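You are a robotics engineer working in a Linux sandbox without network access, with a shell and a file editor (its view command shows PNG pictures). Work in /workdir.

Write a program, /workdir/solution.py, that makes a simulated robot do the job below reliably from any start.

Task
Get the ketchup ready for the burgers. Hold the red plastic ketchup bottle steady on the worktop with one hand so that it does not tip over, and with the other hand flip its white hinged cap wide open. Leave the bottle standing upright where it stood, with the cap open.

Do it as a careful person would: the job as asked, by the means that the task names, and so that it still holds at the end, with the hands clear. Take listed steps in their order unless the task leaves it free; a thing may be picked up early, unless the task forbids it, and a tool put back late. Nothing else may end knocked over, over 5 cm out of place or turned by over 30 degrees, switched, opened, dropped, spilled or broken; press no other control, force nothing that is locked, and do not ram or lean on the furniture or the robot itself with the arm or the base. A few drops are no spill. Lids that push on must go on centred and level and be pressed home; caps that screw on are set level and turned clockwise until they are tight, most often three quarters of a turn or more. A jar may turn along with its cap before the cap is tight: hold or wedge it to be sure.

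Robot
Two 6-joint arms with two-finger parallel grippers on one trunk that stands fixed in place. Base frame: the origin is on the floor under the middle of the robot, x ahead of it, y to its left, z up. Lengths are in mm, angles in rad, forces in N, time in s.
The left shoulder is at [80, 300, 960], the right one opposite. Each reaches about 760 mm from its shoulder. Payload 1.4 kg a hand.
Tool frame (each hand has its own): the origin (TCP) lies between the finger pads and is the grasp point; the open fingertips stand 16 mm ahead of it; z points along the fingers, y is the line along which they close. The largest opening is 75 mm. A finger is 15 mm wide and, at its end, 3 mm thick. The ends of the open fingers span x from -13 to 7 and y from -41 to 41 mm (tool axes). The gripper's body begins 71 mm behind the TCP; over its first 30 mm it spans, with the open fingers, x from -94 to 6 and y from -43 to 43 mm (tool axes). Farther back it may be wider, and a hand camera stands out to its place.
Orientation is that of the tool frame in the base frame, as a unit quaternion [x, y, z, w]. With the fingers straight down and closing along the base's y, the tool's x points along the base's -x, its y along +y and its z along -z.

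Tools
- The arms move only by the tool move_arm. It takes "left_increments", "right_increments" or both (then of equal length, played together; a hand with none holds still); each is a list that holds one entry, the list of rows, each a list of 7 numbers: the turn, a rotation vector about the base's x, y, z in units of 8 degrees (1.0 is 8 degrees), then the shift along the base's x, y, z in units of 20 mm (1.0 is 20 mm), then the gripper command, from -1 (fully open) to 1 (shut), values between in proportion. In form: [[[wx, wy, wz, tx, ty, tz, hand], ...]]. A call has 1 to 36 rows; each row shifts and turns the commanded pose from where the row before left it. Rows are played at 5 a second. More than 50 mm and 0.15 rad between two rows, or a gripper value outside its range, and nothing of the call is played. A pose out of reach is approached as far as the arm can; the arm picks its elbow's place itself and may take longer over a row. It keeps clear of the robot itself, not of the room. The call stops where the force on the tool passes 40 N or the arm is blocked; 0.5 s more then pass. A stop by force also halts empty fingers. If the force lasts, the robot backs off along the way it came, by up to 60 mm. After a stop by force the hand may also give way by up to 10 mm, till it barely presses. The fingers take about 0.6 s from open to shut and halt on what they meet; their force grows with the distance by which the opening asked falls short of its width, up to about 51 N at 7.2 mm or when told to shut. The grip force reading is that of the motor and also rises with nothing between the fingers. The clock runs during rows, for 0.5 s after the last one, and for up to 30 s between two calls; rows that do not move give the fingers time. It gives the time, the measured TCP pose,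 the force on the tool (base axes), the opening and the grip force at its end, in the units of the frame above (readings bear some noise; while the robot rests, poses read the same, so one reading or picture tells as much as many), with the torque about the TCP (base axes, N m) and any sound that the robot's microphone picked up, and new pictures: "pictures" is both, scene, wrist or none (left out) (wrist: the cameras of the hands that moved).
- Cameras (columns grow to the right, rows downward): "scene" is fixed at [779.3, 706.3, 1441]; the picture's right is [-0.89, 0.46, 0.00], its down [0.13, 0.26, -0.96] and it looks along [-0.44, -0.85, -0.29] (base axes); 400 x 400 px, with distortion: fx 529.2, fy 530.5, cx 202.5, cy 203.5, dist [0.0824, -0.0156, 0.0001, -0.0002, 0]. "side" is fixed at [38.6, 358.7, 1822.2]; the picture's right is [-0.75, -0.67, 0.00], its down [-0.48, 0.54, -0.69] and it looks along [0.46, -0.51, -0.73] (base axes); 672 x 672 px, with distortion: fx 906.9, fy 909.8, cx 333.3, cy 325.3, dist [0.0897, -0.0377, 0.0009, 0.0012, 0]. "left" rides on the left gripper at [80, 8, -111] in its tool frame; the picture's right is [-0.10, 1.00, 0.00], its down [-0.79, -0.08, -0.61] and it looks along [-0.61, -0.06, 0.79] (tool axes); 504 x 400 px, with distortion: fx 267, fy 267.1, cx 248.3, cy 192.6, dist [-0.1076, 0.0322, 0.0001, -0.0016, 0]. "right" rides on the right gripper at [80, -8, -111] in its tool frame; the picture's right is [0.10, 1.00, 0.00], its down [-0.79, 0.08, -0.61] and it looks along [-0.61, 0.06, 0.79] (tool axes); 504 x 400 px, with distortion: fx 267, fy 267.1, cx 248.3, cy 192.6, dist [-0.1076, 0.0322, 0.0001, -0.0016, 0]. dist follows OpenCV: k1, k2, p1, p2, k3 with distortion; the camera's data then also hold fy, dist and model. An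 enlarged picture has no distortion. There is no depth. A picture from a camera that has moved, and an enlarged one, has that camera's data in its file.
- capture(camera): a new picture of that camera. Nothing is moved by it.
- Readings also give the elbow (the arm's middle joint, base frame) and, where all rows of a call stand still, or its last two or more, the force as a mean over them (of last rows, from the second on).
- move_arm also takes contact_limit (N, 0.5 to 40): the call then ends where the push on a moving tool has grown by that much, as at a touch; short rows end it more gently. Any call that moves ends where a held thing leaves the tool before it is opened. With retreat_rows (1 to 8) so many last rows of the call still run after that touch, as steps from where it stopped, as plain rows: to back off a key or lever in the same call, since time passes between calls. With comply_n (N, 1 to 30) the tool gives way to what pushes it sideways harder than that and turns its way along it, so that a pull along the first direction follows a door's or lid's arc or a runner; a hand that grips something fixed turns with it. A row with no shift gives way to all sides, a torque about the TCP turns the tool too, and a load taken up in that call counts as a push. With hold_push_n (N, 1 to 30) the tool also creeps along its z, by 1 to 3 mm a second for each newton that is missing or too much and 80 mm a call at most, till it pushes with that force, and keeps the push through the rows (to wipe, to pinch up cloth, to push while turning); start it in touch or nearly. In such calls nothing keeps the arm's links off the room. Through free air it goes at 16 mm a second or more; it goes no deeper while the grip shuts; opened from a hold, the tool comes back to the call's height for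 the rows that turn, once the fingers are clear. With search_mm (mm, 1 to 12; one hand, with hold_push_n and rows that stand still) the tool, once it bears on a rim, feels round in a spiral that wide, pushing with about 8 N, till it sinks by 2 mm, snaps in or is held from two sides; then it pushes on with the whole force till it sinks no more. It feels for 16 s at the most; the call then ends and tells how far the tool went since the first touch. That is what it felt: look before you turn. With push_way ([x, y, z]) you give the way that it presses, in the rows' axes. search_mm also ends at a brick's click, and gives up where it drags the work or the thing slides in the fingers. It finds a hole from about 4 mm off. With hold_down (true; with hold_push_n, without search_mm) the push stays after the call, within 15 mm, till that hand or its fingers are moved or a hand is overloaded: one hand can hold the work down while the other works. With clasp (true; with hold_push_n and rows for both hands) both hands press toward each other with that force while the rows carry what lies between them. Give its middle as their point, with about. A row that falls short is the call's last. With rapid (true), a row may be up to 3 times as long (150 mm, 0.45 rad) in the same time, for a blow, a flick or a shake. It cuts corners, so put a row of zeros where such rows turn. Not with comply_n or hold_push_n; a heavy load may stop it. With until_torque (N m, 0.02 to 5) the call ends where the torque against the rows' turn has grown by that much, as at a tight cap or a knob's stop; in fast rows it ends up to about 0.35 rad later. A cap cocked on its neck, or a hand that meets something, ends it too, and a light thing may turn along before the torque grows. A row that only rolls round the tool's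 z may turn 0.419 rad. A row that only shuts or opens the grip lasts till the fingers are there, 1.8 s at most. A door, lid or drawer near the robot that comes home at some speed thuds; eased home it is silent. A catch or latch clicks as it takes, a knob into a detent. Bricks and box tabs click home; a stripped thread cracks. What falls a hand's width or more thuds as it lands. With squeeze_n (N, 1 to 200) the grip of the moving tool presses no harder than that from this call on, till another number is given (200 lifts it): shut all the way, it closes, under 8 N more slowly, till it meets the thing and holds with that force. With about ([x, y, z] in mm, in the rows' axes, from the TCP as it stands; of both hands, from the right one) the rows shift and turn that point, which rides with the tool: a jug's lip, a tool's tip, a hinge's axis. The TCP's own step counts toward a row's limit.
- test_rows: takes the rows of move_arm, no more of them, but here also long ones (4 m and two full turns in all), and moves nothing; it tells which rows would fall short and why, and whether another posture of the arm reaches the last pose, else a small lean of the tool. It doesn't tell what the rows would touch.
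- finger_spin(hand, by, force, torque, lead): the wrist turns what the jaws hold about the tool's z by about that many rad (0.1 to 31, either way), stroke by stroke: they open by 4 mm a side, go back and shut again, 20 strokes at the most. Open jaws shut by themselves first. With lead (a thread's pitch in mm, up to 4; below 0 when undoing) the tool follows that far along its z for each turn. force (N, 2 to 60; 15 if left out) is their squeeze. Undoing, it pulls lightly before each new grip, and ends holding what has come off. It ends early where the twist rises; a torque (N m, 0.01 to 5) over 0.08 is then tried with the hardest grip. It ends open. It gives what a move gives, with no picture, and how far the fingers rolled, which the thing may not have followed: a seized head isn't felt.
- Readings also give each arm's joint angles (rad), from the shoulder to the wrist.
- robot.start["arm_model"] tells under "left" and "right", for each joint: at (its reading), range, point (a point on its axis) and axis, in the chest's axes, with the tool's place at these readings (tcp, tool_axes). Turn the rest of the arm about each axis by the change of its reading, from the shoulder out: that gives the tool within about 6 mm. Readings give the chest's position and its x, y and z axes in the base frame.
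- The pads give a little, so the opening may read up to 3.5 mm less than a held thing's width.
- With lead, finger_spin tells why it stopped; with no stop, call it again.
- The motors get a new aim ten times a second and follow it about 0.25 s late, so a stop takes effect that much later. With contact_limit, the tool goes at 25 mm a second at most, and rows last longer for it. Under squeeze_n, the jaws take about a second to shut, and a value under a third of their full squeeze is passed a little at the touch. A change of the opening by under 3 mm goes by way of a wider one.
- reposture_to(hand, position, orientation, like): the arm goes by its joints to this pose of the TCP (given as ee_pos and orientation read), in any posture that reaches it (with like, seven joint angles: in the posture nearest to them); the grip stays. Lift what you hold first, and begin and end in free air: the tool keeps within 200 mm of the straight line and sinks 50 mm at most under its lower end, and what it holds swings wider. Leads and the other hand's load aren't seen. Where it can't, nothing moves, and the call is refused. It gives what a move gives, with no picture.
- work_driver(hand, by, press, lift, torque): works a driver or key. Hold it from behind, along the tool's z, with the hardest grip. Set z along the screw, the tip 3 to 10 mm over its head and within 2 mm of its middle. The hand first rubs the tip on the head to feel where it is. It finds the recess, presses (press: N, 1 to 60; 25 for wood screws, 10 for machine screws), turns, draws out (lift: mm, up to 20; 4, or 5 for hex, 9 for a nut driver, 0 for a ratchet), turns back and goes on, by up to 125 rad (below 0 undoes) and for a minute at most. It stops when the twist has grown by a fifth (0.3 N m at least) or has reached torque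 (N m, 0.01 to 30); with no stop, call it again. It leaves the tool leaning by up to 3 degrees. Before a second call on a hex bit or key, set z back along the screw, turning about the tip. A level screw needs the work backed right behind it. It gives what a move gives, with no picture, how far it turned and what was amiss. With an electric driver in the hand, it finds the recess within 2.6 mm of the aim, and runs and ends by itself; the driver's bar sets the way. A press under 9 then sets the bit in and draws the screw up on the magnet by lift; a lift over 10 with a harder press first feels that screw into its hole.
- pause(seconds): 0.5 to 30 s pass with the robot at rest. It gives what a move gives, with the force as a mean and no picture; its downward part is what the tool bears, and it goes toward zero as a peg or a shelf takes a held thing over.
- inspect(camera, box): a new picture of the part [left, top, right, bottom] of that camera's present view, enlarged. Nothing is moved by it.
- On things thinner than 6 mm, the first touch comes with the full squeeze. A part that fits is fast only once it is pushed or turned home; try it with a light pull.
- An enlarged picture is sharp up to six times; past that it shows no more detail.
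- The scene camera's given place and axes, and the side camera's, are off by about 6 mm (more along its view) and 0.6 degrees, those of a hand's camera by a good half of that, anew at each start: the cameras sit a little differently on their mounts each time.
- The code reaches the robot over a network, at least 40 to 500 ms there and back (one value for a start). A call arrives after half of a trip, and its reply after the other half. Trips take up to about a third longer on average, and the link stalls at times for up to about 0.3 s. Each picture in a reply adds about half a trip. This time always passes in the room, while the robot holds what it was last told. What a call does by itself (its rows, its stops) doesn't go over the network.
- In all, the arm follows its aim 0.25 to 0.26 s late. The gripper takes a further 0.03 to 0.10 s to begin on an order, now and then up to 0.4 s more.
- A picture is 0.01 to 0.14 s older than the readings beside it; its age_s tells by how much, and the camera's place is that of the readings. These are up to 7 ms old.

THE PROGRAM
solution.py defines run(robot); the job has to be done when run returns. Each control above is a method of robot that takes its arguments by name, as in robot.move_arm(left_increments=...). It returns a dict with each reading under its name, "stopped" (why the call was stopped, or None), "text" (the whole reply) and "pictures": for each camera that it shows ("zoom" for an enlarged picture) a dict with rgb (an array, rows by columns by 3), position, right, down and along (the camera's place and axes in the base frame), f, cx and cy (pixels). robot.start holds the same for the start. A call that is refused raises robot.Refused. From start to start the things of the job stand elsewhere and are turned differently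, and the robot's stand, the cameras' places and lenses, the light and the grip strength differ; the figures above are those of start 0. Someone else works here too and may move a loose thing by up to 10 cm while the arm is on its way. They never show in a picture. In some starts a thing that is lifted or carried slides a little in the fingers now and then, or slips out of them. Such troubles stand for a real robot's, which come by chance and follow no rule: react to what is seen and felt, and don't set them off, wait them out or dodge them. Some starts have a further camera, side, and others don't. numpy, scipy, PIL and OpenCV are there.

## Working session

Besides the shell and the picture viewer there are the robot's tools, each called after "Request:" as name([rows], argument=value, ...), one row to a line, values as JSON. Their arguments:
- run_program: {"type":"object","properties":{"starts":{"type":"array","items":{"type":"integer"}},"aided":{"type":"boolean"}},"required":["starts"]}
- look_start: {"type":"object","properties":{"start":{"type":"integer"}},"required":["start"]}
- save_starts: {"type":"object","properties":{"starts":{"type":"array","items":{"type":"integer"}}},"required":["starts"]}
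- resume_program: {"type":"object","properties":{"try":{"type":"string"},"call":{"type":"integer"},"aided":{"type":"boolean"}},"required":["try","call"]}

Start 0 reads:
clock: 0.0
left_ee_pos: [307.9, 301.4, 884.5]
left_orientation: [0.001, 1.0, 0.003, 0.006]
left_contact_force: [-0.8, 0.2, 0.0]
left_wrist_torque: [0.03, 0.03, -0.03]
left_grip_width: 75.0
left_grasp_force: 0.0
left_joint angles: [-0.002, 0.136, 0.0, 2.066, 0.927, 1.576, -0.003]
left_elbow: [116.4, 302.1, 1223.6]
right_ee_pos: [305.1, -300.3, 884.0]
right_orientation: [-0.001, 1.0, 0.004, -0.001]
right_contact_force: [-0.6, -0.4, 0.9]
right_wrist_torque: [0.01, 0.02, -0.01]
right_grip_width: 75.3
right_grasp_force: 0.1
right_joint angles: [-0.005, 0.14, 0.0, 2.066, 0.937, 1.564, -0.007]
right_elbow: [116.2, -298.5, 1221.4]
chest position: [0.0, 0.0, 959.9]
chest axes: [[1.0, 0.0, 0.0], [0.0, 1.0, 0.0], [0.0, 0.0, 1.0]]
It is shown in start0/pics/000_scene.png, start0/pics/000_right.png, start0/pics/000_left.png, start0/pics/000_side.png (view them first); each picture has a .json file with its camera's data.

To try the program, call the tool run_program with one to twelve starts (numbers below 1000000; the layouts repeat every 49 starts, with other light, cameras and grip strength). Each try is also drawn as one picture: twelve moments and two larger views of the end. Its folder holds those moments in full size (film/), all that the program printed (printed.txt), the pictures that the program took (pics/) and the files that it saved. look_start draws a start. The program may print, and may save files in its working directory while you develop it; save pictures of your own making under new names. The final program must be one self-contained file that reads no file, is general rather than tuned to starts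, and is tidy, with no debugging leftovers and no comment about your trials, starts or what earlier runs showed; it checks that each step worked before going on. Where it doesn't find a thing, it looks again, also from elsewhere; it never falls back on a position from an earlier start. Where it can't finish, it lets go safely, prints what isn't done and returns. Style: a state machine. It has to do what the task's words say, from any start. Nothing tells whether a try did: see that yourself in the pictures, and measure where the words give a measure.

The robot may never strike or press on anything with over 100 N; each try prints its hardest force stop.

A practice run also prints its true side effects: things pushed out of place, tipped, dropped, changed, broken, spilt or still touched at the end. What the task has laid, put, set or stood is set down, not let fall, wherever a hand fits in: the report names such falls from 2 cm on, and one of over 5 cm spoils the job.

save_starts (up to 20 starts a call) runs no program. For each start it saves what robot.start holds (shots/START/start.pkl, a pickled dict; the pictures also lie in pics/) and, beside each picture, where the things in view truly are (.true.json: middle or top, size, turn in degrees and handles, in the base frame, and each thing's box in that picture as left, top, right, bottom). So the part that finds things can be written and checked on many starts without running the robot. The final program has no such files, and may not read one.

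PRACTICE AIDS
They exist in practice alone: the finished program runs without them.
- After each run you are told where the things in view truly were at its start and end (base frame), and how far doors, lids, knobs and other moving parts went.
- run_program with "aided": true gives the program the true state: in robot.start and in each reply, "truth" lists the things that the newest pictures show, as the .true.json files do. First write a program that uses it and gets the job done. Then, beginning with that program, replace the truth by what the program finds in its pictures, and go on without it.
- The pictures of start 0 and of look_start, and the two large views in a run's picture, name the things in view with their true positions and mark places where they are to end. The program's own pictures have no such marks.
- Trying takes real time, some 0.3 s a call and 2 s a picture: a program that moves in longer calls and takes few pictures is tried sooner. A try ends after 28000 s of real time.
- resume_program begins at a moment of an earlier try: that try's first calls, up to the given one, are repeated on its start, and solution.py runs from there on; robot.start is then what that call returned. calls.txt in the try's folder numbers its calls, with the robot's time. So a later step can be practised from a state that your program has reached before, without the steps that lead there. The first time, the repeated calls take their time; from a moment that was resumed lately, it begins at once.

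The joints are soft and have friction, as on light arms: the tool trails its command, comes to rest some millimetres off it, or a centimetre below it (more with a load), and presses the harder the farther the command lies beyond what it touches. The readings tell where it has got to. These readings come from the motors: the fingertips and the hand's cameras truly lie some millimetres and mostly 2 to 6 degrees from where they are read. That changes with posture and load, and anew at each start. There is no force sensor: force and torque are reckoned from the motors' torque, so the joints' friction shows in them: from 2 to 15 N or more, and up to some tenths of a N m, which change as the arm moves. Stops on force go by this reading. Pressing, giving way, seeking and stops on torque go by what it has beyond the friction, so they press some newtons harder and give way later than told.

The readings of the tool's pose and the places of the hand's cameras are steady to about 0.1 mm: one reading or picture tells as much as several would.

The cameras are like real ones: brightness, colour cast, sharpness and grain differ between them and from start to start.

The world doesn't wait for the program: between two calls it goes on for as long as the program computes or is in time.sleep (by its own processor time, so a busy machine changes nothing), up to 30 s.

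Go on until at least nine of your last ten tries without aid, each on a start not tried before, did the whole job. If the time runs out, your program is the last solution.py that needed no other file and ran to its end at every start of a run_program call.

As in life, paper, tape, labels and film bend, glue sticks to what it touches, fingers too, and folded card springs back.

```bash
cd /workdir; ls -laR . | head -60; cat start0/pics/*.json; nproc; python3 -c "import cv2, scipy, numpy; print(cv2.__version__, scipy.__version__, numpy.__version__)"
```

```text
.:
total 16
drwxr-xr-x  4 agent agent 4096 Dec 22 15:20 .
drwxr-xr-x 22 root  root  4096 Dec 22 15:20 ..
drwxr-xr-x  2 agent agent 4096 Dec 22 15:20 pics
drwxr-xr-x  3 agent agent 4096 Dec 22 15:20 start0

./pics:
total 8
drwxr-xr-x 2 agent agent 4096 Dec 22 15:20 .
drwxr-xr-x 4 agent agent 4096 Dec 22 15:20 ..

./start0:
total 12
drwxr-xr-x 3 agent agent 4096 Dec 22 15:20 .
drwxr-xr-x 4 agent agent 4096 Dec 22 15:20 ..
drwxr-xr-x 2 agent agent 4096 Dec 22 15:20 pics

./start0/pics:
total 1100
drwxr-xr-x 2 agent agent   4096 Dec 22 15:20 .
drwxr-xr-x 3 agent agent   4096 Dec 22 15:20 ..
-rw-r--r-- 1 agent agent    273 Jan  1  1970 000_left.json
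-rw-r--r-- 1 agent agent 207856 Jan  1  1970 000_left.png
-rw-r--r-- 1 agent agent    275 Jan  1  1970 000_right.json
-rw-r--r-- 1 agent agent 201821 Jan  1  1970 000_right.png
-rw-r--r-- 1 agent agent    275 Jan  1  1970 000_scene.json
-rw-r--r-- 1 agent agent 179968 Jan  1  1970 000_scene.png
-rw-r--r-- 1 agent agent    273 Jan  1  1970 000_side.json
-rw-r--r-- 1 agent agent 504415 Jan  1  1970 000_side.png
{"position": [226.5, 309.1, 994.2], "right": [0.0993, 0.995, 0.0047], "down": [0.7797, -0.0808, 0.6209], "along": [0.6182, -0.058, -0.7839], "f": 267.0, "cx": 248.3, "cy": 192.6, "fy": 267.1, "dist": [-0.1076, 0.0322, 0.0001, -0.0016, 0], "model": "radial", "age_s": 0.028}{"position": [225.3, -309.7, 995.2], "right": [-0.0978, 0.9952, 0.0064], "down": [0.7889, 0.0737, 0.6101], "along": [0.6067, 0.0647, -0.7923], "f": 267.0, "cx": 248.3, "cy": 192.6, "fy": 267.1, "dist": [-0.1076, 0.0322, 0.0001, -0.0016, 0], "model": "radial", "age_s": 0.014}{"position": [779.3, 706.3, 1441.0], "right": [-0.8898, 0.4563, 0.0], "down": [0.1332, 0.2598, -0.9564], "along": [-0.4364, -0.8511, -0.2919], "f": 529.2, "cx": 202.5, "cy": 203.5, "fy": 530.5, "dist": [0.0824, -0.0156, 0.0001, -0.0002, 0], "model": "radial", "age_s": 0.044}{"position": [38.6, 358.7, 1822.2], "right": [-0.7465, -0.6653, 0.0], "down": [-0.4831, 0.5421, -0.6876], "along": [0.4575, -0.5133, -0.7261], "f": 906.9, "cx": 333.3, "cy": 325.3, "fy": 909.8, "dist": [0.0897, -0.0377, 0.0009, 0.0012, 0], "model": "radial", "age_s": 0.02}2
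4.12.0 1.16.1 2.3.5
```

View /workdir/start0/pics/000_scene.png

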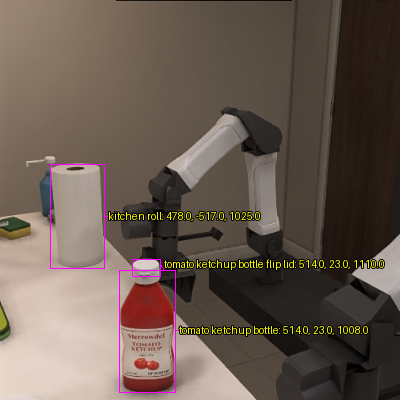

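View /workdir/start0/pics/000_right.png

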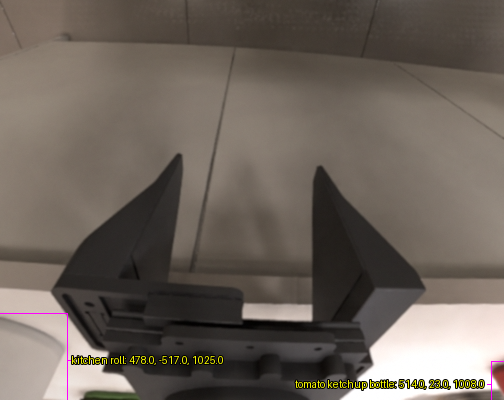

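View /workdir/start0/pics/000_left.png

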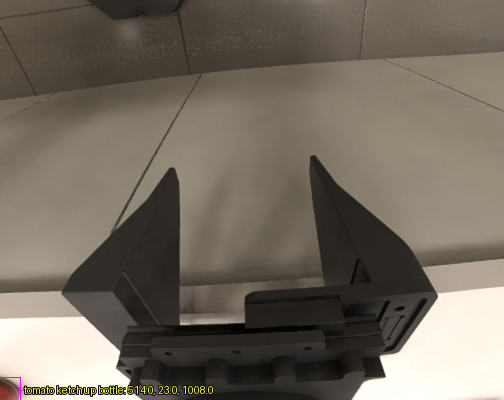

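View /workdir/start0/pics/000_side.png

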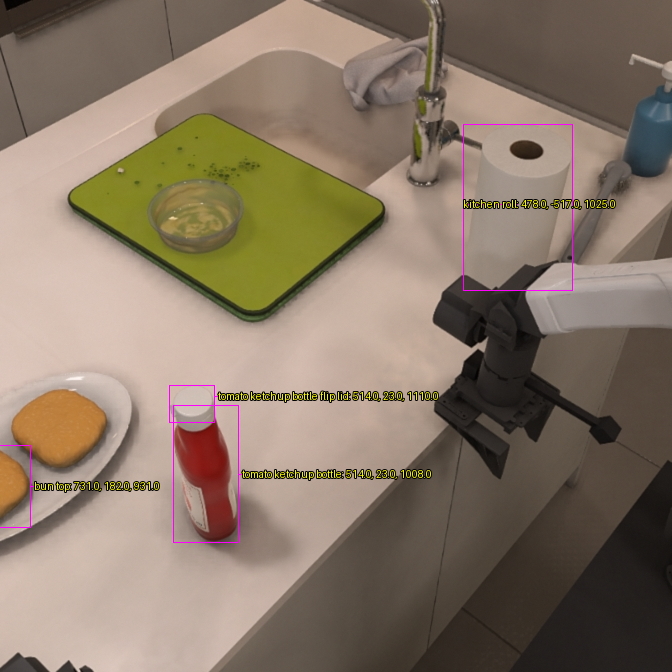

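Request:
save_starts(starts=[0,1,2,3,4,5,6,7,8,9,10,11,12,13,14,15,16,17,18,19])

```text
shots/0: start.pkl, pics/000_scene.true.json, pics/000_right.true.json, pics/000_left.true.json, pics/000_side.true.json
shots/1: start.pkl, pics/000_scene.true.json, pics/000_right.true.json, pics/000_left.true.json, pics/000_side.true.json
shots/2: start.pkl, pics/000_scene.true.json, pics/000_right.true.json, pics/000_left.true.json, pics/000_side.true.json
shots/3: start.pkl, pics/000_scene.true.json, pics/000_right.true.json, pics/000_left.true.json, pics/000_side.true.json
shots/4: start.pkl, pics/000_scene.true.json, pics/000_right.true.json, pics/000_left.true.json, pics/000_side.true.json
shots/5: start.pkl, pics/000_scene.true.json, pics/000_right.true.json, pics/000_left.true.json, pics/000_side.true.json
shots/6: start.pkl, pics/000_scene.true.json, pics/000_right.true.json, pics/000_left.true.json, pics/000_side.true.json
shots/7: start.pkl, pics/000_scene.true.json, pics/000_right.true.json, pics/000_left.true.json, pics/000_side.true.json
shots/8: start.pkl, pics/000_scene.true.json, pics/000_right.true.json, pics/000_left.true.json, pics/000_side.true.json
shots/9: start.pkl, pics/000_scene.true.json, pics/000_right.true.json, pics/000_left.true.json, pics/000_side.true.json
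shots/10: start.pkl, pics/000_scene.true.json, pics/000_right.true.json, pics/000_left.true.json, pics/000_side.true.json
shots/11: start.pkl, pics/000_scene.true.json, pics/000_right.true.json, pics/000_left.true.json, pics/000_side.true.json
shots/12: start.pkl, pics/000_scene.true.json, pics/000_right.true.json, pics/000_left.true.json, pics/000_side.true.json
shots/13: start.pkl, pics/000_scene.true.json, pics/000_right.true.json, pics/000_left.true.json, pics/000_side.true.json
shots/14: start.pkl, pics/000_scene.true.json, pics/000_right.true.json, pics/000_left.true.json, pics/000_side.true.json
shots/15: start.pkl, pics/000_scene.true.json, pics/000_right.true.json, pics/000_left.true.json, pics/000_side.true.json
shots/16: start.pkl, pics/000_scene.true.json, pics/000_right.true.json, pics/000_left.true.json, pics/000_side.true.json
shots/17: start.pkl, pics/000_scene.true.json, pics/000_right.true.json, pics/000_left.true.json, pics/000_side.true.json
shots/18: start.pkl, pics/000_scene.true.json, pics/000_right.true.json, pics/000_left.true.json, pics/000_side.true.json
shots/19: start.pkl, pics/000_scene.true.json, pics/000_right.true.json, pics/000_left.true.json, pics/000_side.true.json
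```

```bash
cd /workdir; ls shots/0 shots/0/pics; for f in shots/0/pics/*.true.json; do echo $f; cat $f; echo; done; python3 -c "
import pickle,numpy as np
s=pickle.load(open('shots/0/start.pkl','rb'))
for k,v in s.items():
    if k=='pictures':
        for c,p in v.items(): print(c,{a:(b if a!='rgb' else b.shape) for a,b in p.items()})
    else: print(k,':',v)
"
```

```text
shots/0:
pics
start.pkl

shots/0/pics:
000_left.json
000_left.png
000_left.true.json
000_right.json
000_right.png
000_right.true.json
000_scene.json
000_scene.png
000_scene.true.json
000_side.json
000_side.png
000_side.true.json
shots/0/pics/000_left.true.json
{"time_s": 0.0, "things": [{"name": "tomato ketchup bottle", "centre": [514.0, 23.0, 1008.0], "size": [82.0, 52.0, 195.0], "yaw": 153.0, "tilt": 0, "foot_top_z": [910.0, 1105.0], "box": [-21, 377, 20, 403]}, {"name": "tomato ketchup bottle flip lid", "centre": [514.0, 23.0, 1110.0], "handles": [[524.0, 43.0, 1107.0]], "moves": "turns", "axis": [0.89, -0.45, 0.0], "pivot": [505.0, 5.0, 1107.0], "now": -0.0, "shut_open": [0.0, 150.0]}, {"name": "kitchen roll", "centre": [478.0, -517.0, 1025.0], "size": [112.0, 112.0, 230.0], "yaw": -60.0, "tilt": 0, "foot_top_z": [910.0, 1140.0]}, {"name": "bun top", "centre": [731.0, 182.0, 931.0], "corners": [[771.0, 145.0, 927.0], [773.0, 218.0, 931.0], [689.0, 216.0, 929.0], [690.0, 144.0, 927.0]], "top_z": 948.0}]}
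shots/0/pics/000_right.true.json
{"time_s": 0.0, "things": [{"name": "tomato ketchup bottle", "centre": [514.0, 23.0, 1008.0], "size": [82.0, 52.0, 195.0], "yaw": 153.0, "tilt": 0, "foot_top_z": [910.0, 1105.0], "box": [491, 361, 514, 402]}, {"name": "tomato ketchup bottle flip lid", "centre": [514.0, 23.0, 1110.0], "handles": [[524.0, 43.0, 1107.0]], "moves": "turns", "axis": [0.89, -0.45, 0.0], "pivot": [505.0, 5.0, 1107.0], "now": -0.0, "shut_open": [0.0, 150.0]}, {"name": "kitchen roll", "centre": [478.0, -517.0, 1025.0], "size": [112.0, 112.0, 230.0], "yaw": -60.0, "tilt": 0, "foot_top_z": [910.0, 1140.0], "box": [-21, 313, 67, 404]}, {"name": "bun top", "centre": [731.0, 182.0, 931.0], "corners": [[771.0, 145.0, 927.0], [773.0, 218.0, 931.0], [689.0, 216.0, 929.0], [690.0, 144.0, 927.0]], "top_z": 948.0}]}
shots/0/pics/000_scene.true.json
{"time_s": 0.0, "things": [{"name": "tomato ketchup bottle", "centre": [514.0, 23.0, 1008.0], "size": [82.0, 52.0, 195.0], "yaw": 153.0, "tilt": 0, "foot_top_z": [910.0, 1105.0], "box": [119, 270, 175, 392]}, {"name": "tomato ketchup bottle flip lid", "centre": [514.0, 23.0, 1110.0], "handles": [[524.0, 43.0, 1107.0]], "moves": "turns", "axis": [0.89, -0.45, 0.0], "pivot": [505.0, 5.0, 1107.0], "now": -0.0, "shut_open": [0.0, 150.0], "box": [132, 259, 160, 276]}, {"name": "kitchen roll", "centre": [478.0, -517.0, 1025.0], "size": [112.0, 112.0, 230.0], "yaw": -60.0, "tilt": 0, "foot_top_z": [910.0, 1140.0], "box": [50, 164, 104, 268]}, {"name": "bun top", "centre": [731.0, 182.0, 931.0], "corners": [[771.0, 145.0, 927.0], [773.0, 218.0, 931.0], [689.0, 216.0, 929.0], [690.0, 144.0, 927.0]], "top_z": 948.0}]}
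shots/0/pics/000_side.true.json
{"time_s": 0.0, "things": [{"name": "tomato ketchup bottle", "centre": [514.0, 23.0, 1008.0], "size": [82.0, 52.0, 195.0], "yaw": 153.0, "tilt": 0, "foot_top_z": [910.0, 1105.0], "box": [173, 405, 238, 542]}, {"name": "tomato ketchup bottle flip lid", "centre": [514.0, 23.0, 1110.0], "handles": [[524.0, 43.0, 1107.0]], "moves": "turns", "axis": [0.89, -0.45, 0.0], "pivot": [505.0, 5.0, 1107.0], "now": -0.0, "shut_open": [0.0, 150.0], "box": [169, 385, 214, 422]}, {"name": "kitchen roll", "centre": [478.0, -517.0, 1025.0], "size": [112.0, 112.0, 230.0], "yaw": -60.0, "tilt": 0, "foot_top_z": [910.0, 1140.0], "box": [463, 124, 572, 290]}, {"name": "bun top", "centre": [731.0, 182.0, 931.0], "corners": [[771.0, 145.0, 927.0], [773.0, 218.0, 931.0], [689.0, 216.0, 929.0], [690.0, 144.0, 927.0]], "top_z": 948.0, "box": [-15, 445, 30, 527]}]}
stopped : None
text : clock: 0.0
left_ee_pos: [307.9, 301.4, 884.5]
left_orientation: [0.001, 1.0, 0.003, 0.006]
left_contact_force: [-0.8, 0.2, 0.0]
left_wrist_torque: [0.03, 0.03, -0.03]
left_grip_width: 75.0
left_grasp_force: 0.0
left_joint angles: [-0.002, 0.136, 0.0, 2.066, 0.927, 1.576, -0.003]
left_elbow: [116.4, 302.1, 1223.6]
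right_ee_pos: [305.1, -300.3, 884.0]
right_orientation: [-0.001, 1.0, 0.004, -0.001]
right_contact_force: [-0.6, -0.4, 0.9]
right_wrist_torque: [0.01, 0.02, -0.01]
right_grip_width: 75.3
right_grasp_force: 0.1
right_joint angles: [-0.005, 0.14, 0.0, 2.066, 0.937, 1.564, -0.007]
right_elbow: [116.2, -298.5, 1221.4]
chest position: [0.0, 0.0, 959.9]
chest axes: [[1.0, 0.0, 0.0], [0.0, 1.0, 0.0], [0.0, 0.0, 1.0]]
clock : 0.0
left_ee_pos : [307.9, 301.4, 884.5]
left_orientation : [0.001, 1.0, 0.003, 0.006]
left_contact_force : [-0.8, 0.2, 0.0]
left_wrist_torque : [0.03, 0.03, -0.03]
left_grip_width : 75.0
left_grasp_force : 0.0
left_joint angles : [-0.002, 0.136, 0.0, 2.066, 0.927, 1.576, -0.003]
left_elbow : [116.4, 302.1, 1223.6]
right_ee_pos : [305.1, -300.3, 884.0]
right_orientation : [-0.001, 1.0, 0.004, -0.001]
right_contact_force : [-0.6, -0.4, 0.9]
right_wrist_torque : [0.01, 0.02, -0.01]
right_grip_width : 75.3
right_grasp_force : 0.1
right_joint angles : [-0.005, 0.14, 0.0, 2.066, 0.937, 1.564, -0.007]
right_elbow : [116.2, -298.5, 1221.4]
chest position : [0.0, 0.0, 959.9]
chest axes : [[1.0, 0.0, 0.0], [0.0, 1.0, 0.0], [0.0, 0.0, 1.0]]
scene {'position': array([ 779.3,  706.3, 1441. ]), 'right': array([-0.8898,  0.4563,  0.    ]), 'down': array([ 0.1332,  0.2598, -0.9564]), 'along': array([-0.4364, -0.8511, -0.2919]), 'f': 529.2, 'cx': 202.5, 'cy': 203.5, 'fy': 530.5, 'dist': array([ 0.0824, -0.0156,  0.0001, -0.0002,  0.    ]), 'model': 'radial', 'age_s': 0.044, 'rgb': (400, 400, 3)}
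right {'position': array([ 225.3, -309.7,  995.2]), 'right': array([-0.0978,  0.9952,  0.0064]), 'down': array([0.7889, 0.0737, 0.6101]), 'along': array([ 0.6067,  0.0647, -0.7923]), 'f': 267.0, 'cx': 248.3, 'cy': 192.6, 'fy': 267.1, 'dist': array([-1.076e-01,  3.220e-02,  1.000e-04, -1.600e-03,  0.000e+00]), 'model': 'radial', 'age_s': 0.014, 'rgb': (400, 504, 3)}
left {'position': array([226.5, 309.1, 994.2]), 'right': array([0.0993, 0.995 , 0.0047]), 'down': array([ 0.7797, -0.0808,  0.6209]), 'along': array([ 0.6182, -0.058 , -0.7839]), 'f': 267.0, 'cx': 248.3, 'cy': 192.6, 'fy': 267.1, 'dist': array([-1.076e-01,  3.220e-02,  1.000e-04, -1.600e-03,  0.000e+00]), 'model': 'radial', 'age_s': 0.028, 'rgb': (400, 504, 3)}
side {'position': array([  38.6,  358.7, 1822.2]), 'right': array([-0.7465, -0.6653,  0.    ]), 'down': array([-0.4831,  0.5421, -0.6876]), 'along': array([ 0.4575, -0.5133, -0.7261]), 'f': 906.9, 'cx': 333.3, 'cy': 325.3, 'fy': 909.8, 'dist': array([ 0.0897, -0.0377,  0.0009,  0.0012,  0.    ]), 'model': 'radial', 'age_s': 0.02, 'rgb': (672, 672, 3)}
arm_model : {'left': {'at': [-0.00192, 0.13614, 0.0, 2.0663, 0.92677, 1.57603, -0.00314], 'range': [[-2.58309, 3.01942], [-1.53589, 2.05949], [0.0, 0.0], [0.03491, 3.05433], [-1.53589, 1.53589], [0.03491, 3.10669], [-2.05949, 2.05949]], 'point': [[60.0, 300.0, -40.9], [80.0, 300.0, 0.0], [80.0, 300.0, 0.0], [115.8, 300.1, 261.6], [349.0, 300.5, 165.3], [389.4, 300.6, 91.8], [350.4, 300.7, 56.0]], 'axis': [[0.0, 0.0, -1.0], [-0.0019, 1.0, 0.0], [0.0, 0.0, 0.0], [-0.0019, 1.0, 0.0], [-0.0019, 1.0, 0.0], [0.9999, 0.0019, 0.0124], [-0.0124, -0.0053, 0.9999]], 'slides': [False, False, False, False, False, False, False], 'tcp': [308.0, 301.5, -75.5], 'tool_axes': [[-0.9999, 0.0012, -0.0124], [0.0011, 1.0, 0.0053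], [0.0124, 0.0053, -0.9999]]}, 'right': {'at': [-0.00524, 0.14032, 0.0, 2.06577, 0.93811, 1.56312, -0.00628], 'range': [[-2.58309, 3.01942], [-1.53589, 2.05949], [0.0, 0.0], [0.03491, 3.05433], [-1.53589, 1.53589], [0.03491, 3.10669], [-2.05949, 2.05949]], 'point': [[60.0, -300.0, -40.9], [80.0, -300.1, 0.0], [80.0, -300.1, 0.0], [116.9, -300.3, 261.4], [349.7, -301.5, 164.3], [389.0, -301.7, 90.2], [349.4, -301.3, 55.0]], 'axis': [[0.0, 0.0, 1.0], [0.0053, 1.0, 0.0], [0.0, 0.0, 0.0], [0.0053, 1.0, 0.0], [0.0053, 1.0, 0.0], [-1.0, 0.0053, 0.0026], [-0.0026, 0.0076, -1.0]], 'slides': [False, False, False, False, False, False, False], 'tcp': [305.1, -300.3, -75.9], 'tool_axes': [[-1.0, -0.0011, 0.0026], [-0.0011, 1.0, 0.0076], [-0.0026, 0.0076, -1.0]]}}
```

Request:
save_starts(starts=[20,21,22,23,24,25,26,27,28,29,30,31,32,33,34,35,36,37,38,39])

```text
shots/20: start.pkl, pics/000_scene.true.json, pics/000_right.true.json, pics/000_left.true.json, pics/000_side.true.json
shots/21: start.pkl, pics/000_scene.true.json, pics/000_right.true.json, pics/000_left.true.json, pics/000_side.true.json
shots/22: start.pkl, pics/000_scene.true.json, pics/000_right.true.json, pics/000_left.true.json, pics/000_side.true.json
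shots/23: start.pkl, pics/000_scene.true.json, pics/000_right.true.json, pics/000_left.true.json, pics/000_side.true.json
shots/24: start.pkl, pics/000_scene.true.json, pics/000_right.true.json, pics/000_left.true.json, pics/000_side.true.json
shots/25: start.pkl, pics/000_scene.true.json, pics/000_right.true.json, pics/000_left.true.json, pics/000_side.true.json
shots/26: start.pkl, pics/000_scene.true.json, pics/000_right.true.json, pics/000_left.true.json, pics/000_side.true.json
shots/27: start.pkl, pics/000_scene.true.json, pics/000_right.true.json, pics/000_left.true.json, pics/000_side.true.json
shots/28: start.pkl, pics/000_scene.true.json, pics/000_right.true.json, pics/000_left.true.json, pics/000_side.true.json
shots/29: start.pkl, pics/000_scene.true.json, pics/000_right.true.json, pics/000_left.true.json, pics/000_side.true.json
shots/30: start.pkl, pics/000_scene.true.json, pics/000_right.true.json, pics/000_left.true.json, pics/000_side.true.json
shots/31: start.pkl, pics/000_scene.true.json, pics/000_right.true.json, pics/000_left.true.json, pics/000_side.true.json
shots/32: start.pkl, pics/000_scene.true.json, pics/000_right.true.json, pics/000_left.true.json, pics/000_side.true.json
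shots/33: start.pkl, pics/000_scene.true.json, pics/000_right.true.json, pics/000_left.true.json, pics/000_side.true.json
shots/34: start.pkl, pics/000_scene.true.json, pics/000_right.true.json, pics/000_left.true.json, pics/000_side.true.json
shots/35: start.pkl, pics/000_scene.true.json, pics/000_right.true.json, pics/000_left.true.json, pics/000_side.true.json
shots/36: start.pkl, pics/000_scene.true.json, pics/000_right.true.json, pics/000_left.true.json, pics/000_side.true.json
shots/37: start.pkl, pics/000_scene.true.json, pics/000_right.true.json, pics/000_left.true.json, pics/000_side.true.json
shots/38: start.pkl, pics/000_scene.true.json, pics/000_right.true.json, pics/000_left.true.json, pics/000_side.true.json
shots/39: start.pkl, pics/000_scene.true.json, pics/000_right.true.json, pics/000_left.true.json, pics/000_side.true.json
```

```bash
cd /workdir; cat > summ.py <<'E'
import pickle,numpy as np,json,glob,os
np.set_printoptions(suppress=True,precision=1,linewidth=200)
for i in sorted(int(x) for x in os.listdir('shots')):
    s=pickle.load(open(f'shots/{i}/start.pkl','rb'))
    t=json.load(open(f'shots/{i}/pics/000_scene.true.json'))['things']
    b=[x for x in t if x['name'].endswith('bottle')][0]; l=[x for x in t if 'lid' in x['name']][0]
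    h=np.array(l['handles'][0])-np.array(l['pivot'])
    print(i,b['centre'][:2],b['size'],b['yaw'],b['foot_top_z'],'lidz',l['centre'][2],l['pivot'][2],'tab %.0f %.0f'%(np.degrees(np.arctan2(h[1],h[0])),np.linalg.norm(h)),'side' in s['pictures'],'ch',s['chest position'][2],s['left_ee_pos'],'box' in b, [(x['name'],x['centre'][:2]) for x in t if 'ketchup' not in x['name']])
E
python3 summ.py
```

```text
0 [514.0, 23.0] [82.0, 52.0, 195.0] 153.0 [910.0, 1105.0] lidz 1110.0 1107.0 tab 63 42 True ch 959.9 [307.9, 301.4, 884.5] True [('kitchen roll', [478.0, -517.0]), ('bun top', [731.0, 182.0])]
1 [579.0, -108.0] [82.0, 52.0, 195.0] -1.0 [910.0, 1105.0] lidz 1110.0 1107.0 tab -90 42 True ch 959.8 [307.2, 298.7, 885.0] True [('kitchen roll', [478.0, -417.0]), ('dish brush', [450.0, -625.0]), ('bun top', [731.0, 282.0]), ('serving platter', [732.0, 225.0]), ('tongs', [668.0, 566.0]), ('bun top', [731.0, 169.0])]
2 [491.0, 28.0] [82.0, 52.0, 195.0] -16.0 [910.0, 1105.0] lidz 1110.0 1107.0 tab -107 42 True ch 960.0 [304.8, 301.8, 883.8] True [('kitchen roll', [478.0, -417.0]), ('dish brush', [450.0, -625.0]), ('bun top', [731.0, 282.0]), ('serving platter', [732.0, 225.0]), ('tongs', [668.0, 566.0]), ('bun top', [731.0, 169.0])]
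3 [463.0, -44.0] [82.0, 52.0, 195.0] -18.0 [910.0, 1105.0] lidz 1110.0 1107.0 tab -108 42 True ch 959.9 [306.8, 298.8, 884.7] True [('kitchen roll', [478.0, -417.0]), ('dish brush', [450.0, -625.0]), ('bun top', [731.0, 282.0]), ('serving platter', [732.0, 225.0]), ('tongs', [668.0, 566.0]), ('bun top', [731.0, 169.0])]
4 [484.0, 46.0] [82.0, 52.0, 195.0] 179.0 [910.0, 1105.0] lidz 1110.0 1107.0 tab 90 42 True ch 959.9 [302.5, 300.2, 890.0] True [('kitchen roll', [528.0, -417.0]), ('dish brush', [500.0, -625.0])]
5 [492.0, 102.0] [82.0, 52.0, 195.0] 9.0 [910.0, 1105.0] lidz 1110.0 1107.0 tab -82 42 True ch 959.9 [306.6, 298.5, 1033.6] True [('kitchen roll', [428.0, -417.0]), ('dish brush', [400.0, -625.0]), ('washing-up liquid', [410.0, -800.0]), ('bun top', [681.0, 282.0]), ('serving platter', [682.0, 225.0]), ('bun top', [681.0, 169.0]), ('tongs', [618.0, 566.0])]
6 [516.0, 191.0] [82.0, 52.0, 195.0] 144.0 [910.0, 1105.0] lidz 1110.0 1107.0 tab 54 42 True ch 960.1 [305.5, 297.8, 884.2] True [('kitchen roll', [478.0, -367.0]), ('dish brush', [450.0, -575.0]), ('serving platter', [732.0, 275.0]), ('bun top', [731.0, 332.0]), ('bun top', [731.0, 219.0])]
7 [455.0, -66.0] [82.0, 52.0, 195.0] -116.0 [910.0, 1105.0] lidz 1110.0 1107.0 tab 153 42 True ch 960.1 [305.2, 302.4, 886.3] True [('kitchen roll', [478.0, -417.0]), ('dish brush', [450.0, -625.0]), ('bun top', [731.0, 282.0]), ('serving platter', [732.0, 225.0]), ('tongs', [668.0, 566.0]), ('bun top', [731.0, 169.0])]
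8 [527.0, 145.0] [82.0, 52.0, 195.0] 120.0 [910.0, 1105.0] lidz 1110.0 1107.0 tab 30 42 True ch 960.1 [307.0, 297.5, 884.6] True [('kitchen roll', [478.0, -367.0]), ('serving platter', [732.0, 275.0]), ('bun top', [731.0, 332.0]), ('bun top', [731.0, 219.0])]
9 [490.0, -22.0] [82.0, 52.0, 195.0] 37.0 [910.0, 1105.0] lidz 1110.0 1107.0 tab -54 42 True ch 960.0 [305.4, 299.1, 886.0] True [('kitchen roll', [528.0, -367.0]), ('dish brush', [500.0, -575.0])]
10 [443.0, -111.0] [82.0, 52.0, 195.0] -156.0 [910.0, 1105.0] lidz 1110.0 1107.0 tab 114 42 True ch 960.1 [321.6, 299.8, 1029.7] True [('kitchen roll', [428.0, -417.0]), ('dish brush', [400.0, -625.0]), ('bun top', [681.0, 282.0]), ('serving platter', [682.0, 225.0]), ('washing-up liquid', [410.0, -800.0]), ('washing-up liquid pump', [420.0, -800.0]), ('bun top', [681.0, 169.0]), ('sponge', [550.0, -680.0]), ('tongs', [618.0, 566.0]), ('tap lever', [654.0, -595.0])]
11 [489.0, 70.0] [82.0, 52.0, 195.0] 47.0 [910.0, 1105.0] lidz 1110.0 1107.0 tab -43 42 True ch 960.1 [305.9, 299.9, 884.9] True [('kitchen roll', [528.0, -367.0]), ('dish brush', [500.0, -575.0])]
12 [588.0, -122.0] [82.0, 52.0, 195.0] -164.0 [910.0, 1105.0] lidz 1110.0 1107.0 tab 105 41 True ch 960.0 [306.6, 300.6, 885.5] True [('kitchen roll', [478.0, -467.0]), ('tongs', [668.0, 516.0]), ('dish brush', [450.0, -675.0]), ('bun top', [731.0, 232.0]), ('serving platter', [732.0, 175.0])]
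13 [586.0, -27.0] [82.0, 52.0, 195.0] 14.0 [910.0, 1105.0] lidz 1110.0 1107.0 tab -76 41 True ch 960.1 [394.4, 300.5, 885.1] True [('kitchen roll', [578.0, -417.0]), ('dish brush', [550.0, -625.0]), ('bun top', [831.0, 282.0]), ('serving platter', [832.0, 225.0])]
14 [465.0, -37.0] [82.0, 52.0, 195.0] 78.0 [910.0, 1105.0] lidz 1110.0 1107.0 tab -12 42 True ch 959.9 [305.8, 302.0, 885.0] True [('kitchen roll', [528.0, -467.0])]
15 [483.0, 98.0] [82.0, 52.0, 195.0] -148.0 [910.0, 1105.0] lidz 1110.0 1107.0 tab 123 43 True ch 960.1 [304.7, 302.6, 884.8] True [('kitchen roll', [478.0, -467.0]), ('tongs', [668.0, 516.0]), ('bun top', [731.0, 232.0]), ('serving platter', [732.0, 175.0])]
16 [498.0, 55.0] [82.0, 52.0, 195.0] 86.0 [910.0, 1105.0] lidz 1110.0 1107.0 tab -4 42 True ch 959.9 [304.6, 301.2, 884.9] True [('kitchen roll', [478.0, -417.0]), ('dish brush', [450.0, -625.0]), ('bun top', [731.0, 282.0]), ('serving platter', [732.0, 225.0]), ('tongs', [668.0, 566.0]), ('bun top', [731.0, 169.0])]
17 [537.0, 65.0] [82.0, 52.0, 195.0] -47.0 [910.0, 1105.0] lidz 1110.0 1107.0 tab -137 42 True ch 960.1 [306.3, 299.5, 884.5] True [('kitchen roll', [478.0, -467.0]), ('tongs', [668.0, 516.0]), ('bun top', [731.0, 232.0]), ('dish brush', [450.0, -675.0]), ('serving platter', [732.0, 175.0])]
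18 [492.0, 137.0] [82.0, 52.0, 195.0] -153.0 [910.0, 1105.0] lidz 1110.0 1107.0 tab 117 42 True ch 959.9 [307.8, 300.0, 884.3] True [('kitchen roll', [478.0, -417.0]), ('bun top', [731.0, 282.0]), ('serving platter', [732.0, 225.0]), ('tongs', [668.0, 566.0]), ('bun top', [731.0, 169.0])]
19 [473.0, 43.0] [82.0, 52.0, 195.0] 154.0 [910.0, 1105.0] lidz 1110.0 1107.0 tab 63 42 True ch 960.0 [305.4, 302.5, 885.2] True [('kitchen roll', [528.0, -417.0])]
20 [639.0, 53.0] [82.0, 52.0, 195.0] -135.0 [907.0, 1103.0] lidz 1108.0 1104.0 tab 135 42 True ch 960.1 [313.9, 298.4, 1033.4] True [('kitchen roll', [428.0, -367.0]), ('dish brush', [400.0, -575.0]), ('washing-up liquid', [410.0, -750.0]), ('washing-up liquid pump', [420.0, -750.0]), ('sponge', [550.0, -630.0]), ('bun top', [681.0, 332.0]), ('serving platter', [682.0, 275.0]), ('bun top', [681.0, 219.0]), ('tap lever', [654.0, -545.0]), ('tongs', [618.0, 616.0])]
21 [535.0, 56.0] [82.0, 52.0, 195.0] -49.0 [910.0, 1105.0] lidz 1110.0 1107.0 tab -139 43 True ch 960.1 [306.8, 302.3, 885.8] True [('kitchen roll', [528.0, -467.0])]
22 [487.0, -82.0] [82.0, 52.0, 195.0] 38.0 [910.0, 1105.0] lidz 1110.0 1107.0 tab -52 42 True ch 960.1 [306.0, 298.1, 885.1] True [('kitchen roll', [478.0, -417.0]), ('bun top', [731.0, 282.0]), ('serving platter', [732.0, 225.0]), ('tongs', [668.0, 566.0]), ('bun top', [731.0, 169.0])]
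23 [520.0, 55.0] [82.0, 52.0, 195.0] 1.0 [910.0, 1105.0] lidz 1110.0 1107.0 tab -90 42 True ch 959.9 [306.9, 297.9, 884.8] True [('kitchen roll', [478.0, -417.0]), ('bun top', [731.0, 282.0]), ('serving platter', [732.0, 225.0]), ('tongs', [668.0, 566.0]), ('bun top', [731.0, 169.0])]
24 [597.0, 168.0] [82.0, 52.0, 195.0] -114.0 [910.0, 1105.0] lidz 1110.0 1107.0 tab 156 42 True ch 960.0 [308.5, 300.0, 885.5] True [('kitchen roll', [528.0, -367.0]), ('dish brush', [500.0, -575.0])]
25 [526.0, 9.0] [82.0, 52.0, 195.0] 49.0 [910.0, 1105.0] lidz 1110.0 1107.0 tab -40 42 True ch 959.8 [395.9, 303.1, 886.3] True [('kitchen roll', [578.0, -417.0]), ('dish brush', [550.0, -625.0]), ('bun top', [831.0, 282.0]), ('serving platter', [832.0, 225.0])]
26 [561.0, 55.0] [82.0, 52.0, 195.0] -53.0 [910.0, 1105.0] lidz 1110.0 1107.0 tab -144 42 True ch 960.0 [307.8, 302.3, 885.4] True [('kitchen roll', [478.0, -417.0]), ('dish brush', [450.0, -625.0]), ('bun top', [731.0, 282.0]), ('serving platter', [732.0, 225.0]), ('tongs', [668.0, 566.0]), ('bun top', [731.0, 169.0])]
27 [494.0, -28.0] [82.0, 52.0, 195.0] -10.0 [910.0, 1105.0] lidz 1110.0 1107.0 tab -101 43 True ch 959.9 [307.5, 299.1, 885.0] True [('kitchen roll', [478.0, -417.0]), ('bun top', [731.0, 282.0]), ('serving platter', [732.0, 225.0]), ('tongs', [668.0, 566.0]), ('bun top', [731.0, 169.0])]
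28 [497.0, -63.0] [82.0, 52.0, 195.0] 114.0 [910.0, 1105.0] lidz 1110.0 1107.0 tab 24 42 True ch 960.1 [307.4, 299.7, 884.6] True [('kitchen roll', [478.0, -417.0]), ('dish brush', [450.0, -625.0]), ('bun top', [731.0, 282.0]), ('serving platter', [732.0, 225.0]), ('bun top', [731.0, 169.0])]
29 [472.0, -105.0] [82.0, 52.0, 195.0] 159.0 [910.0, 1105.0] lidz 1110.0 1107.0 tab 69 42 True ch 960.0 [305.4, 300.1, 885.0] True [('kitchen roll', [478.0, -467.0]), ('tongs', [668.0, 516.0]), ('dish brush', [450.0, -675.0]), ('bun top', [731.0, 232.0]), ('serving platter', [732.0, 175.0])]
30 [519.0, 96.0] [82.0, 52.0, 195.0] 44.0 [910.0, 1105.0] lidz 1110.0 1107.0 tab -46 42 True ch 960.0 [305.3, 302.8, 887.5] True [('kitchen roll', [478.0, -417.0]), ('dish brush', [450.0, -625.0]), ('bun top', [731.0, 282.0]), ('serving platter', [732.0, 225.0]), ('tongs', [668.0, 566.0]), ('bun top', [731.0, 169.0])]
31 [619.0, -71.0] [82.0, 52.0, 195.0] -143.0 [910.0, 1105.0] lidz 1110.0 1107.0 tab 126 42 True ch 960.1 [305.9, 297.5, 884.4] True [('kitchen roll', [528.0, -467.0])]
32 [573.0, 62.0] [82.0, 52.0, 195.0] 85.0 [910.0, 1105.0] lidz 1110.0 1107.0 tab -5 42 True ch 960.2 [308.1, 301.8, 885.7] True [('kitchen roll', [528.0, -417.0]), ('dish brush', [500.0, -625.0])]
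33 [561.0, 7.0] [82.0, 52.0, 195.0] -129.0 [910.0, 1105.0] lidz 1110.0 1107.0 tab 140 42 True ch 960.1 [306.3, 298.1, 884.5] True [('kitchen roll', [478.0, -417.0]), ('dish brush', [450.0, -625.0]), ('bun top', [731.0, 282.0]), ('serving platter', [732.0, 225.0]), ('bun top', [731.0, 169.0])]
34 [504.0, -17.0] [82.0, 52.0, 195.0] -127.0 [910.0, 1105.0] lidz 1110.0 1107.0 tab 143 41 True ch 959.9 [303.0, 297.7, 1032.8] True [('kitchen roll', [428.0, -417.0]), ('dish brush', [400.0, -625.0]), ('washing-up liquid', [410.0, -800.0]), ('bun top', [681.0, 282.0]), ('sponge', [550.0, -680.0]), ('serving platter', [682.0, 225.0]), ('bun top', [681.0, 169.0]), ('tongs', [618.0, 566.0]), ('tap lever', [654.0, -595.0])]
35 [600.0, -94.0] [82.0, 52.0, 195.0] -28.0 [910.0, 1105.0] lidz 1110.0 1107.0 tab -117 42 True ch 960.1 [305.2, 300.3, 884.7] True [('kitchen roll', [478.0, -417.0]), ('dish brush', [450.0, -625.0]), ('bun top', [731.0, 282.0]), ('serving platter', [732.0, 225.0]), ('tongs', [668.0, 566.0]), ('bun top', [731.0, 169.0])]
36 [456.0, -41.0] [82.0, 52.0, 195.0] -50.0 [910.0, 1105.0] lidz 1110.0 1107.0 tab -140 42 True ch 959.9 [306.4, 300.7, 885.0] True [('kitchen roll', [478.0, -417.0]), ('dish brush', [450.0, -625.0]), ('bun top', [731.0, 282.0]), ('serving platter', [732.0, 225.0]), ('tongs', [668.0, 566.0]), ('bun top', [731.0, 169.0])]
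37 [514.0, 63.0] [82.0, 52.0, 195.0] 79.0 [910.0, 1105.0] lidz 1110.0 1107.0 tab -11 43 True ch 959.9 [306.3, 298.4, 1033.4] True [('kitchen roll', [428.0, -367.0]), ('dish brush', [400.0, -575.0]), ('washing-up liquid', [410.0, -750.0]), ('bun top', [681.0, 332.0]), ('serving platter', [682.0, 275.0]), ('bun top', [681.0, 219.0])]
38 [505.0, -4.0] [82.0, 52.0, 195.0] 141.0 [910.0, 1105.0] lidz 1110.0 1107.0 tab 51 43 True ch 959.9 [305.6, 300.8, 1032.6] True [('kitchen roll', [378.0, -417.0]), ('bun top', [631.0, 282.0]), ('serving platter', [632.0, 225.0]), ('bun top', [631.0, 169.0]), ('dish brush', [350.0, -625.0]), ('tongs', [568.0, 566.0]), ('sponge', [500.0, -680.0])]
39 [467.0, 58.0] [82.0, 52.0, 195.0] -172.0 [910.0, 1105.0] lidz 1110.0 1107.0 tab 98 42 True ch 959.9 [306.1, 302.2, 885.3] True [('kitchen roll', [478.0, -417.0]), ('dish brush', [450.0, -625.0]), ('bun top', [731.0, 282.0]), ('serving platter', [732.0, 225.0]), ('tongs', [668.0, 566.0]), ('bun top', [731.0, 169.0])]
```

Request:
save_starts(starts=[40,41,42,43,44,45,46,47,48,49,50,51,52,53,54,55,56,57,58,59])

```text
shots/40: start.pkl, pics/000_scene.true.json, pics/000_right.true.json, pics/000_left.true.json, pics/000_side.true.json
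shots/41: start.pkl, pics/000_scene.true.json, pics/000_right.true.json, pics/000_left.true.json, pics/000_side.true.json
shots/42: start.pkl, pics/000_scene.true.json, pics/000_right.true.json, pics/000_left.true.json, pics/000_side.true.json
shots/43: start.pkl, pics/000_scene.true.json, pics/000_right.true.json, pics/000_left.true.json, pics/000_side.true.json
shots/44: start.pkl, pics/000_scene.true.json, pics/000_right.true.json, pics/000_left.true.json, pics/000_side.true.json
shots/45: start.pkl, pics/000_scene.true.json, pics/000_right.true.json, pics/000_left.true.json, pics/000_side.true.json
shots/46: start.pkl, pics/000_scene.true.json, pics/000_right.true.json, pics/000_left.true.json, pics/000_side.true.json
shots/47: start.pkl, pics/000_scene.true.json, pics/000_right.true.json, pics/000_left.true.json, pics/000_side.true.json
shots/48: start.pkl, pics/000_scene.true.json, pics/000_right.true.json, pics/000_left.true.json, pics/000_side.true.json
shots/49: start.pkl, pics/000_scene.true.json, pics/000_right.true.json, pics/000_left.true.json, pics/000_side.true.json
shots/50: start.pkl, pics/000_scene.true.json, pics/000_right.true.json, pics/000_left.true.json, pics/000_side.true.json
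shots/51: start.pkl, pics/000_scene.true.json, pics/000_right.true.json, pics/000_left.true.json, pics/000_side.true.json
shots/52: start.pkl, pics/000_scene.true.json, pics/000_right.true.json, pics/000_left.true.json, pics/000_side.true.json
shots/53: start.pkl, pics/000_scene.true.json, pics/000_right.true.json, pics/000_left.true.json, pics/000_side.true.json
shots/54: start.pkl, pics/000_scene.true.json, pics/000_right.true.json, pics/000_left.true.json, pics/000_side.true.json
shots/55: start.pkl, pics/000_scene.true.json, pics/000_right.true.json, pics/000_left.true.json, pics/000_side.true.json
shots/56: start.pkl, pics/000_scene.true.json, pics/000_right.true.json, pics/000_left.true.json, pics/000_side.true.json
shots/57: start.pkl, pics/000_scene.true.json, pics/000_right.true.json, pics/000_left.true.json, pics/000_side.true.json
shots/58: start.pkl, pics/000_scene.true.json, pics/000_right.true.json, pics/000_left.true.json, pics/000_side.true.json
shots/59: start.pkl, pics/000_scene.true.json, pics/000_right.true.json, pics/000_left.true.json, pics/000_side.true.json
```

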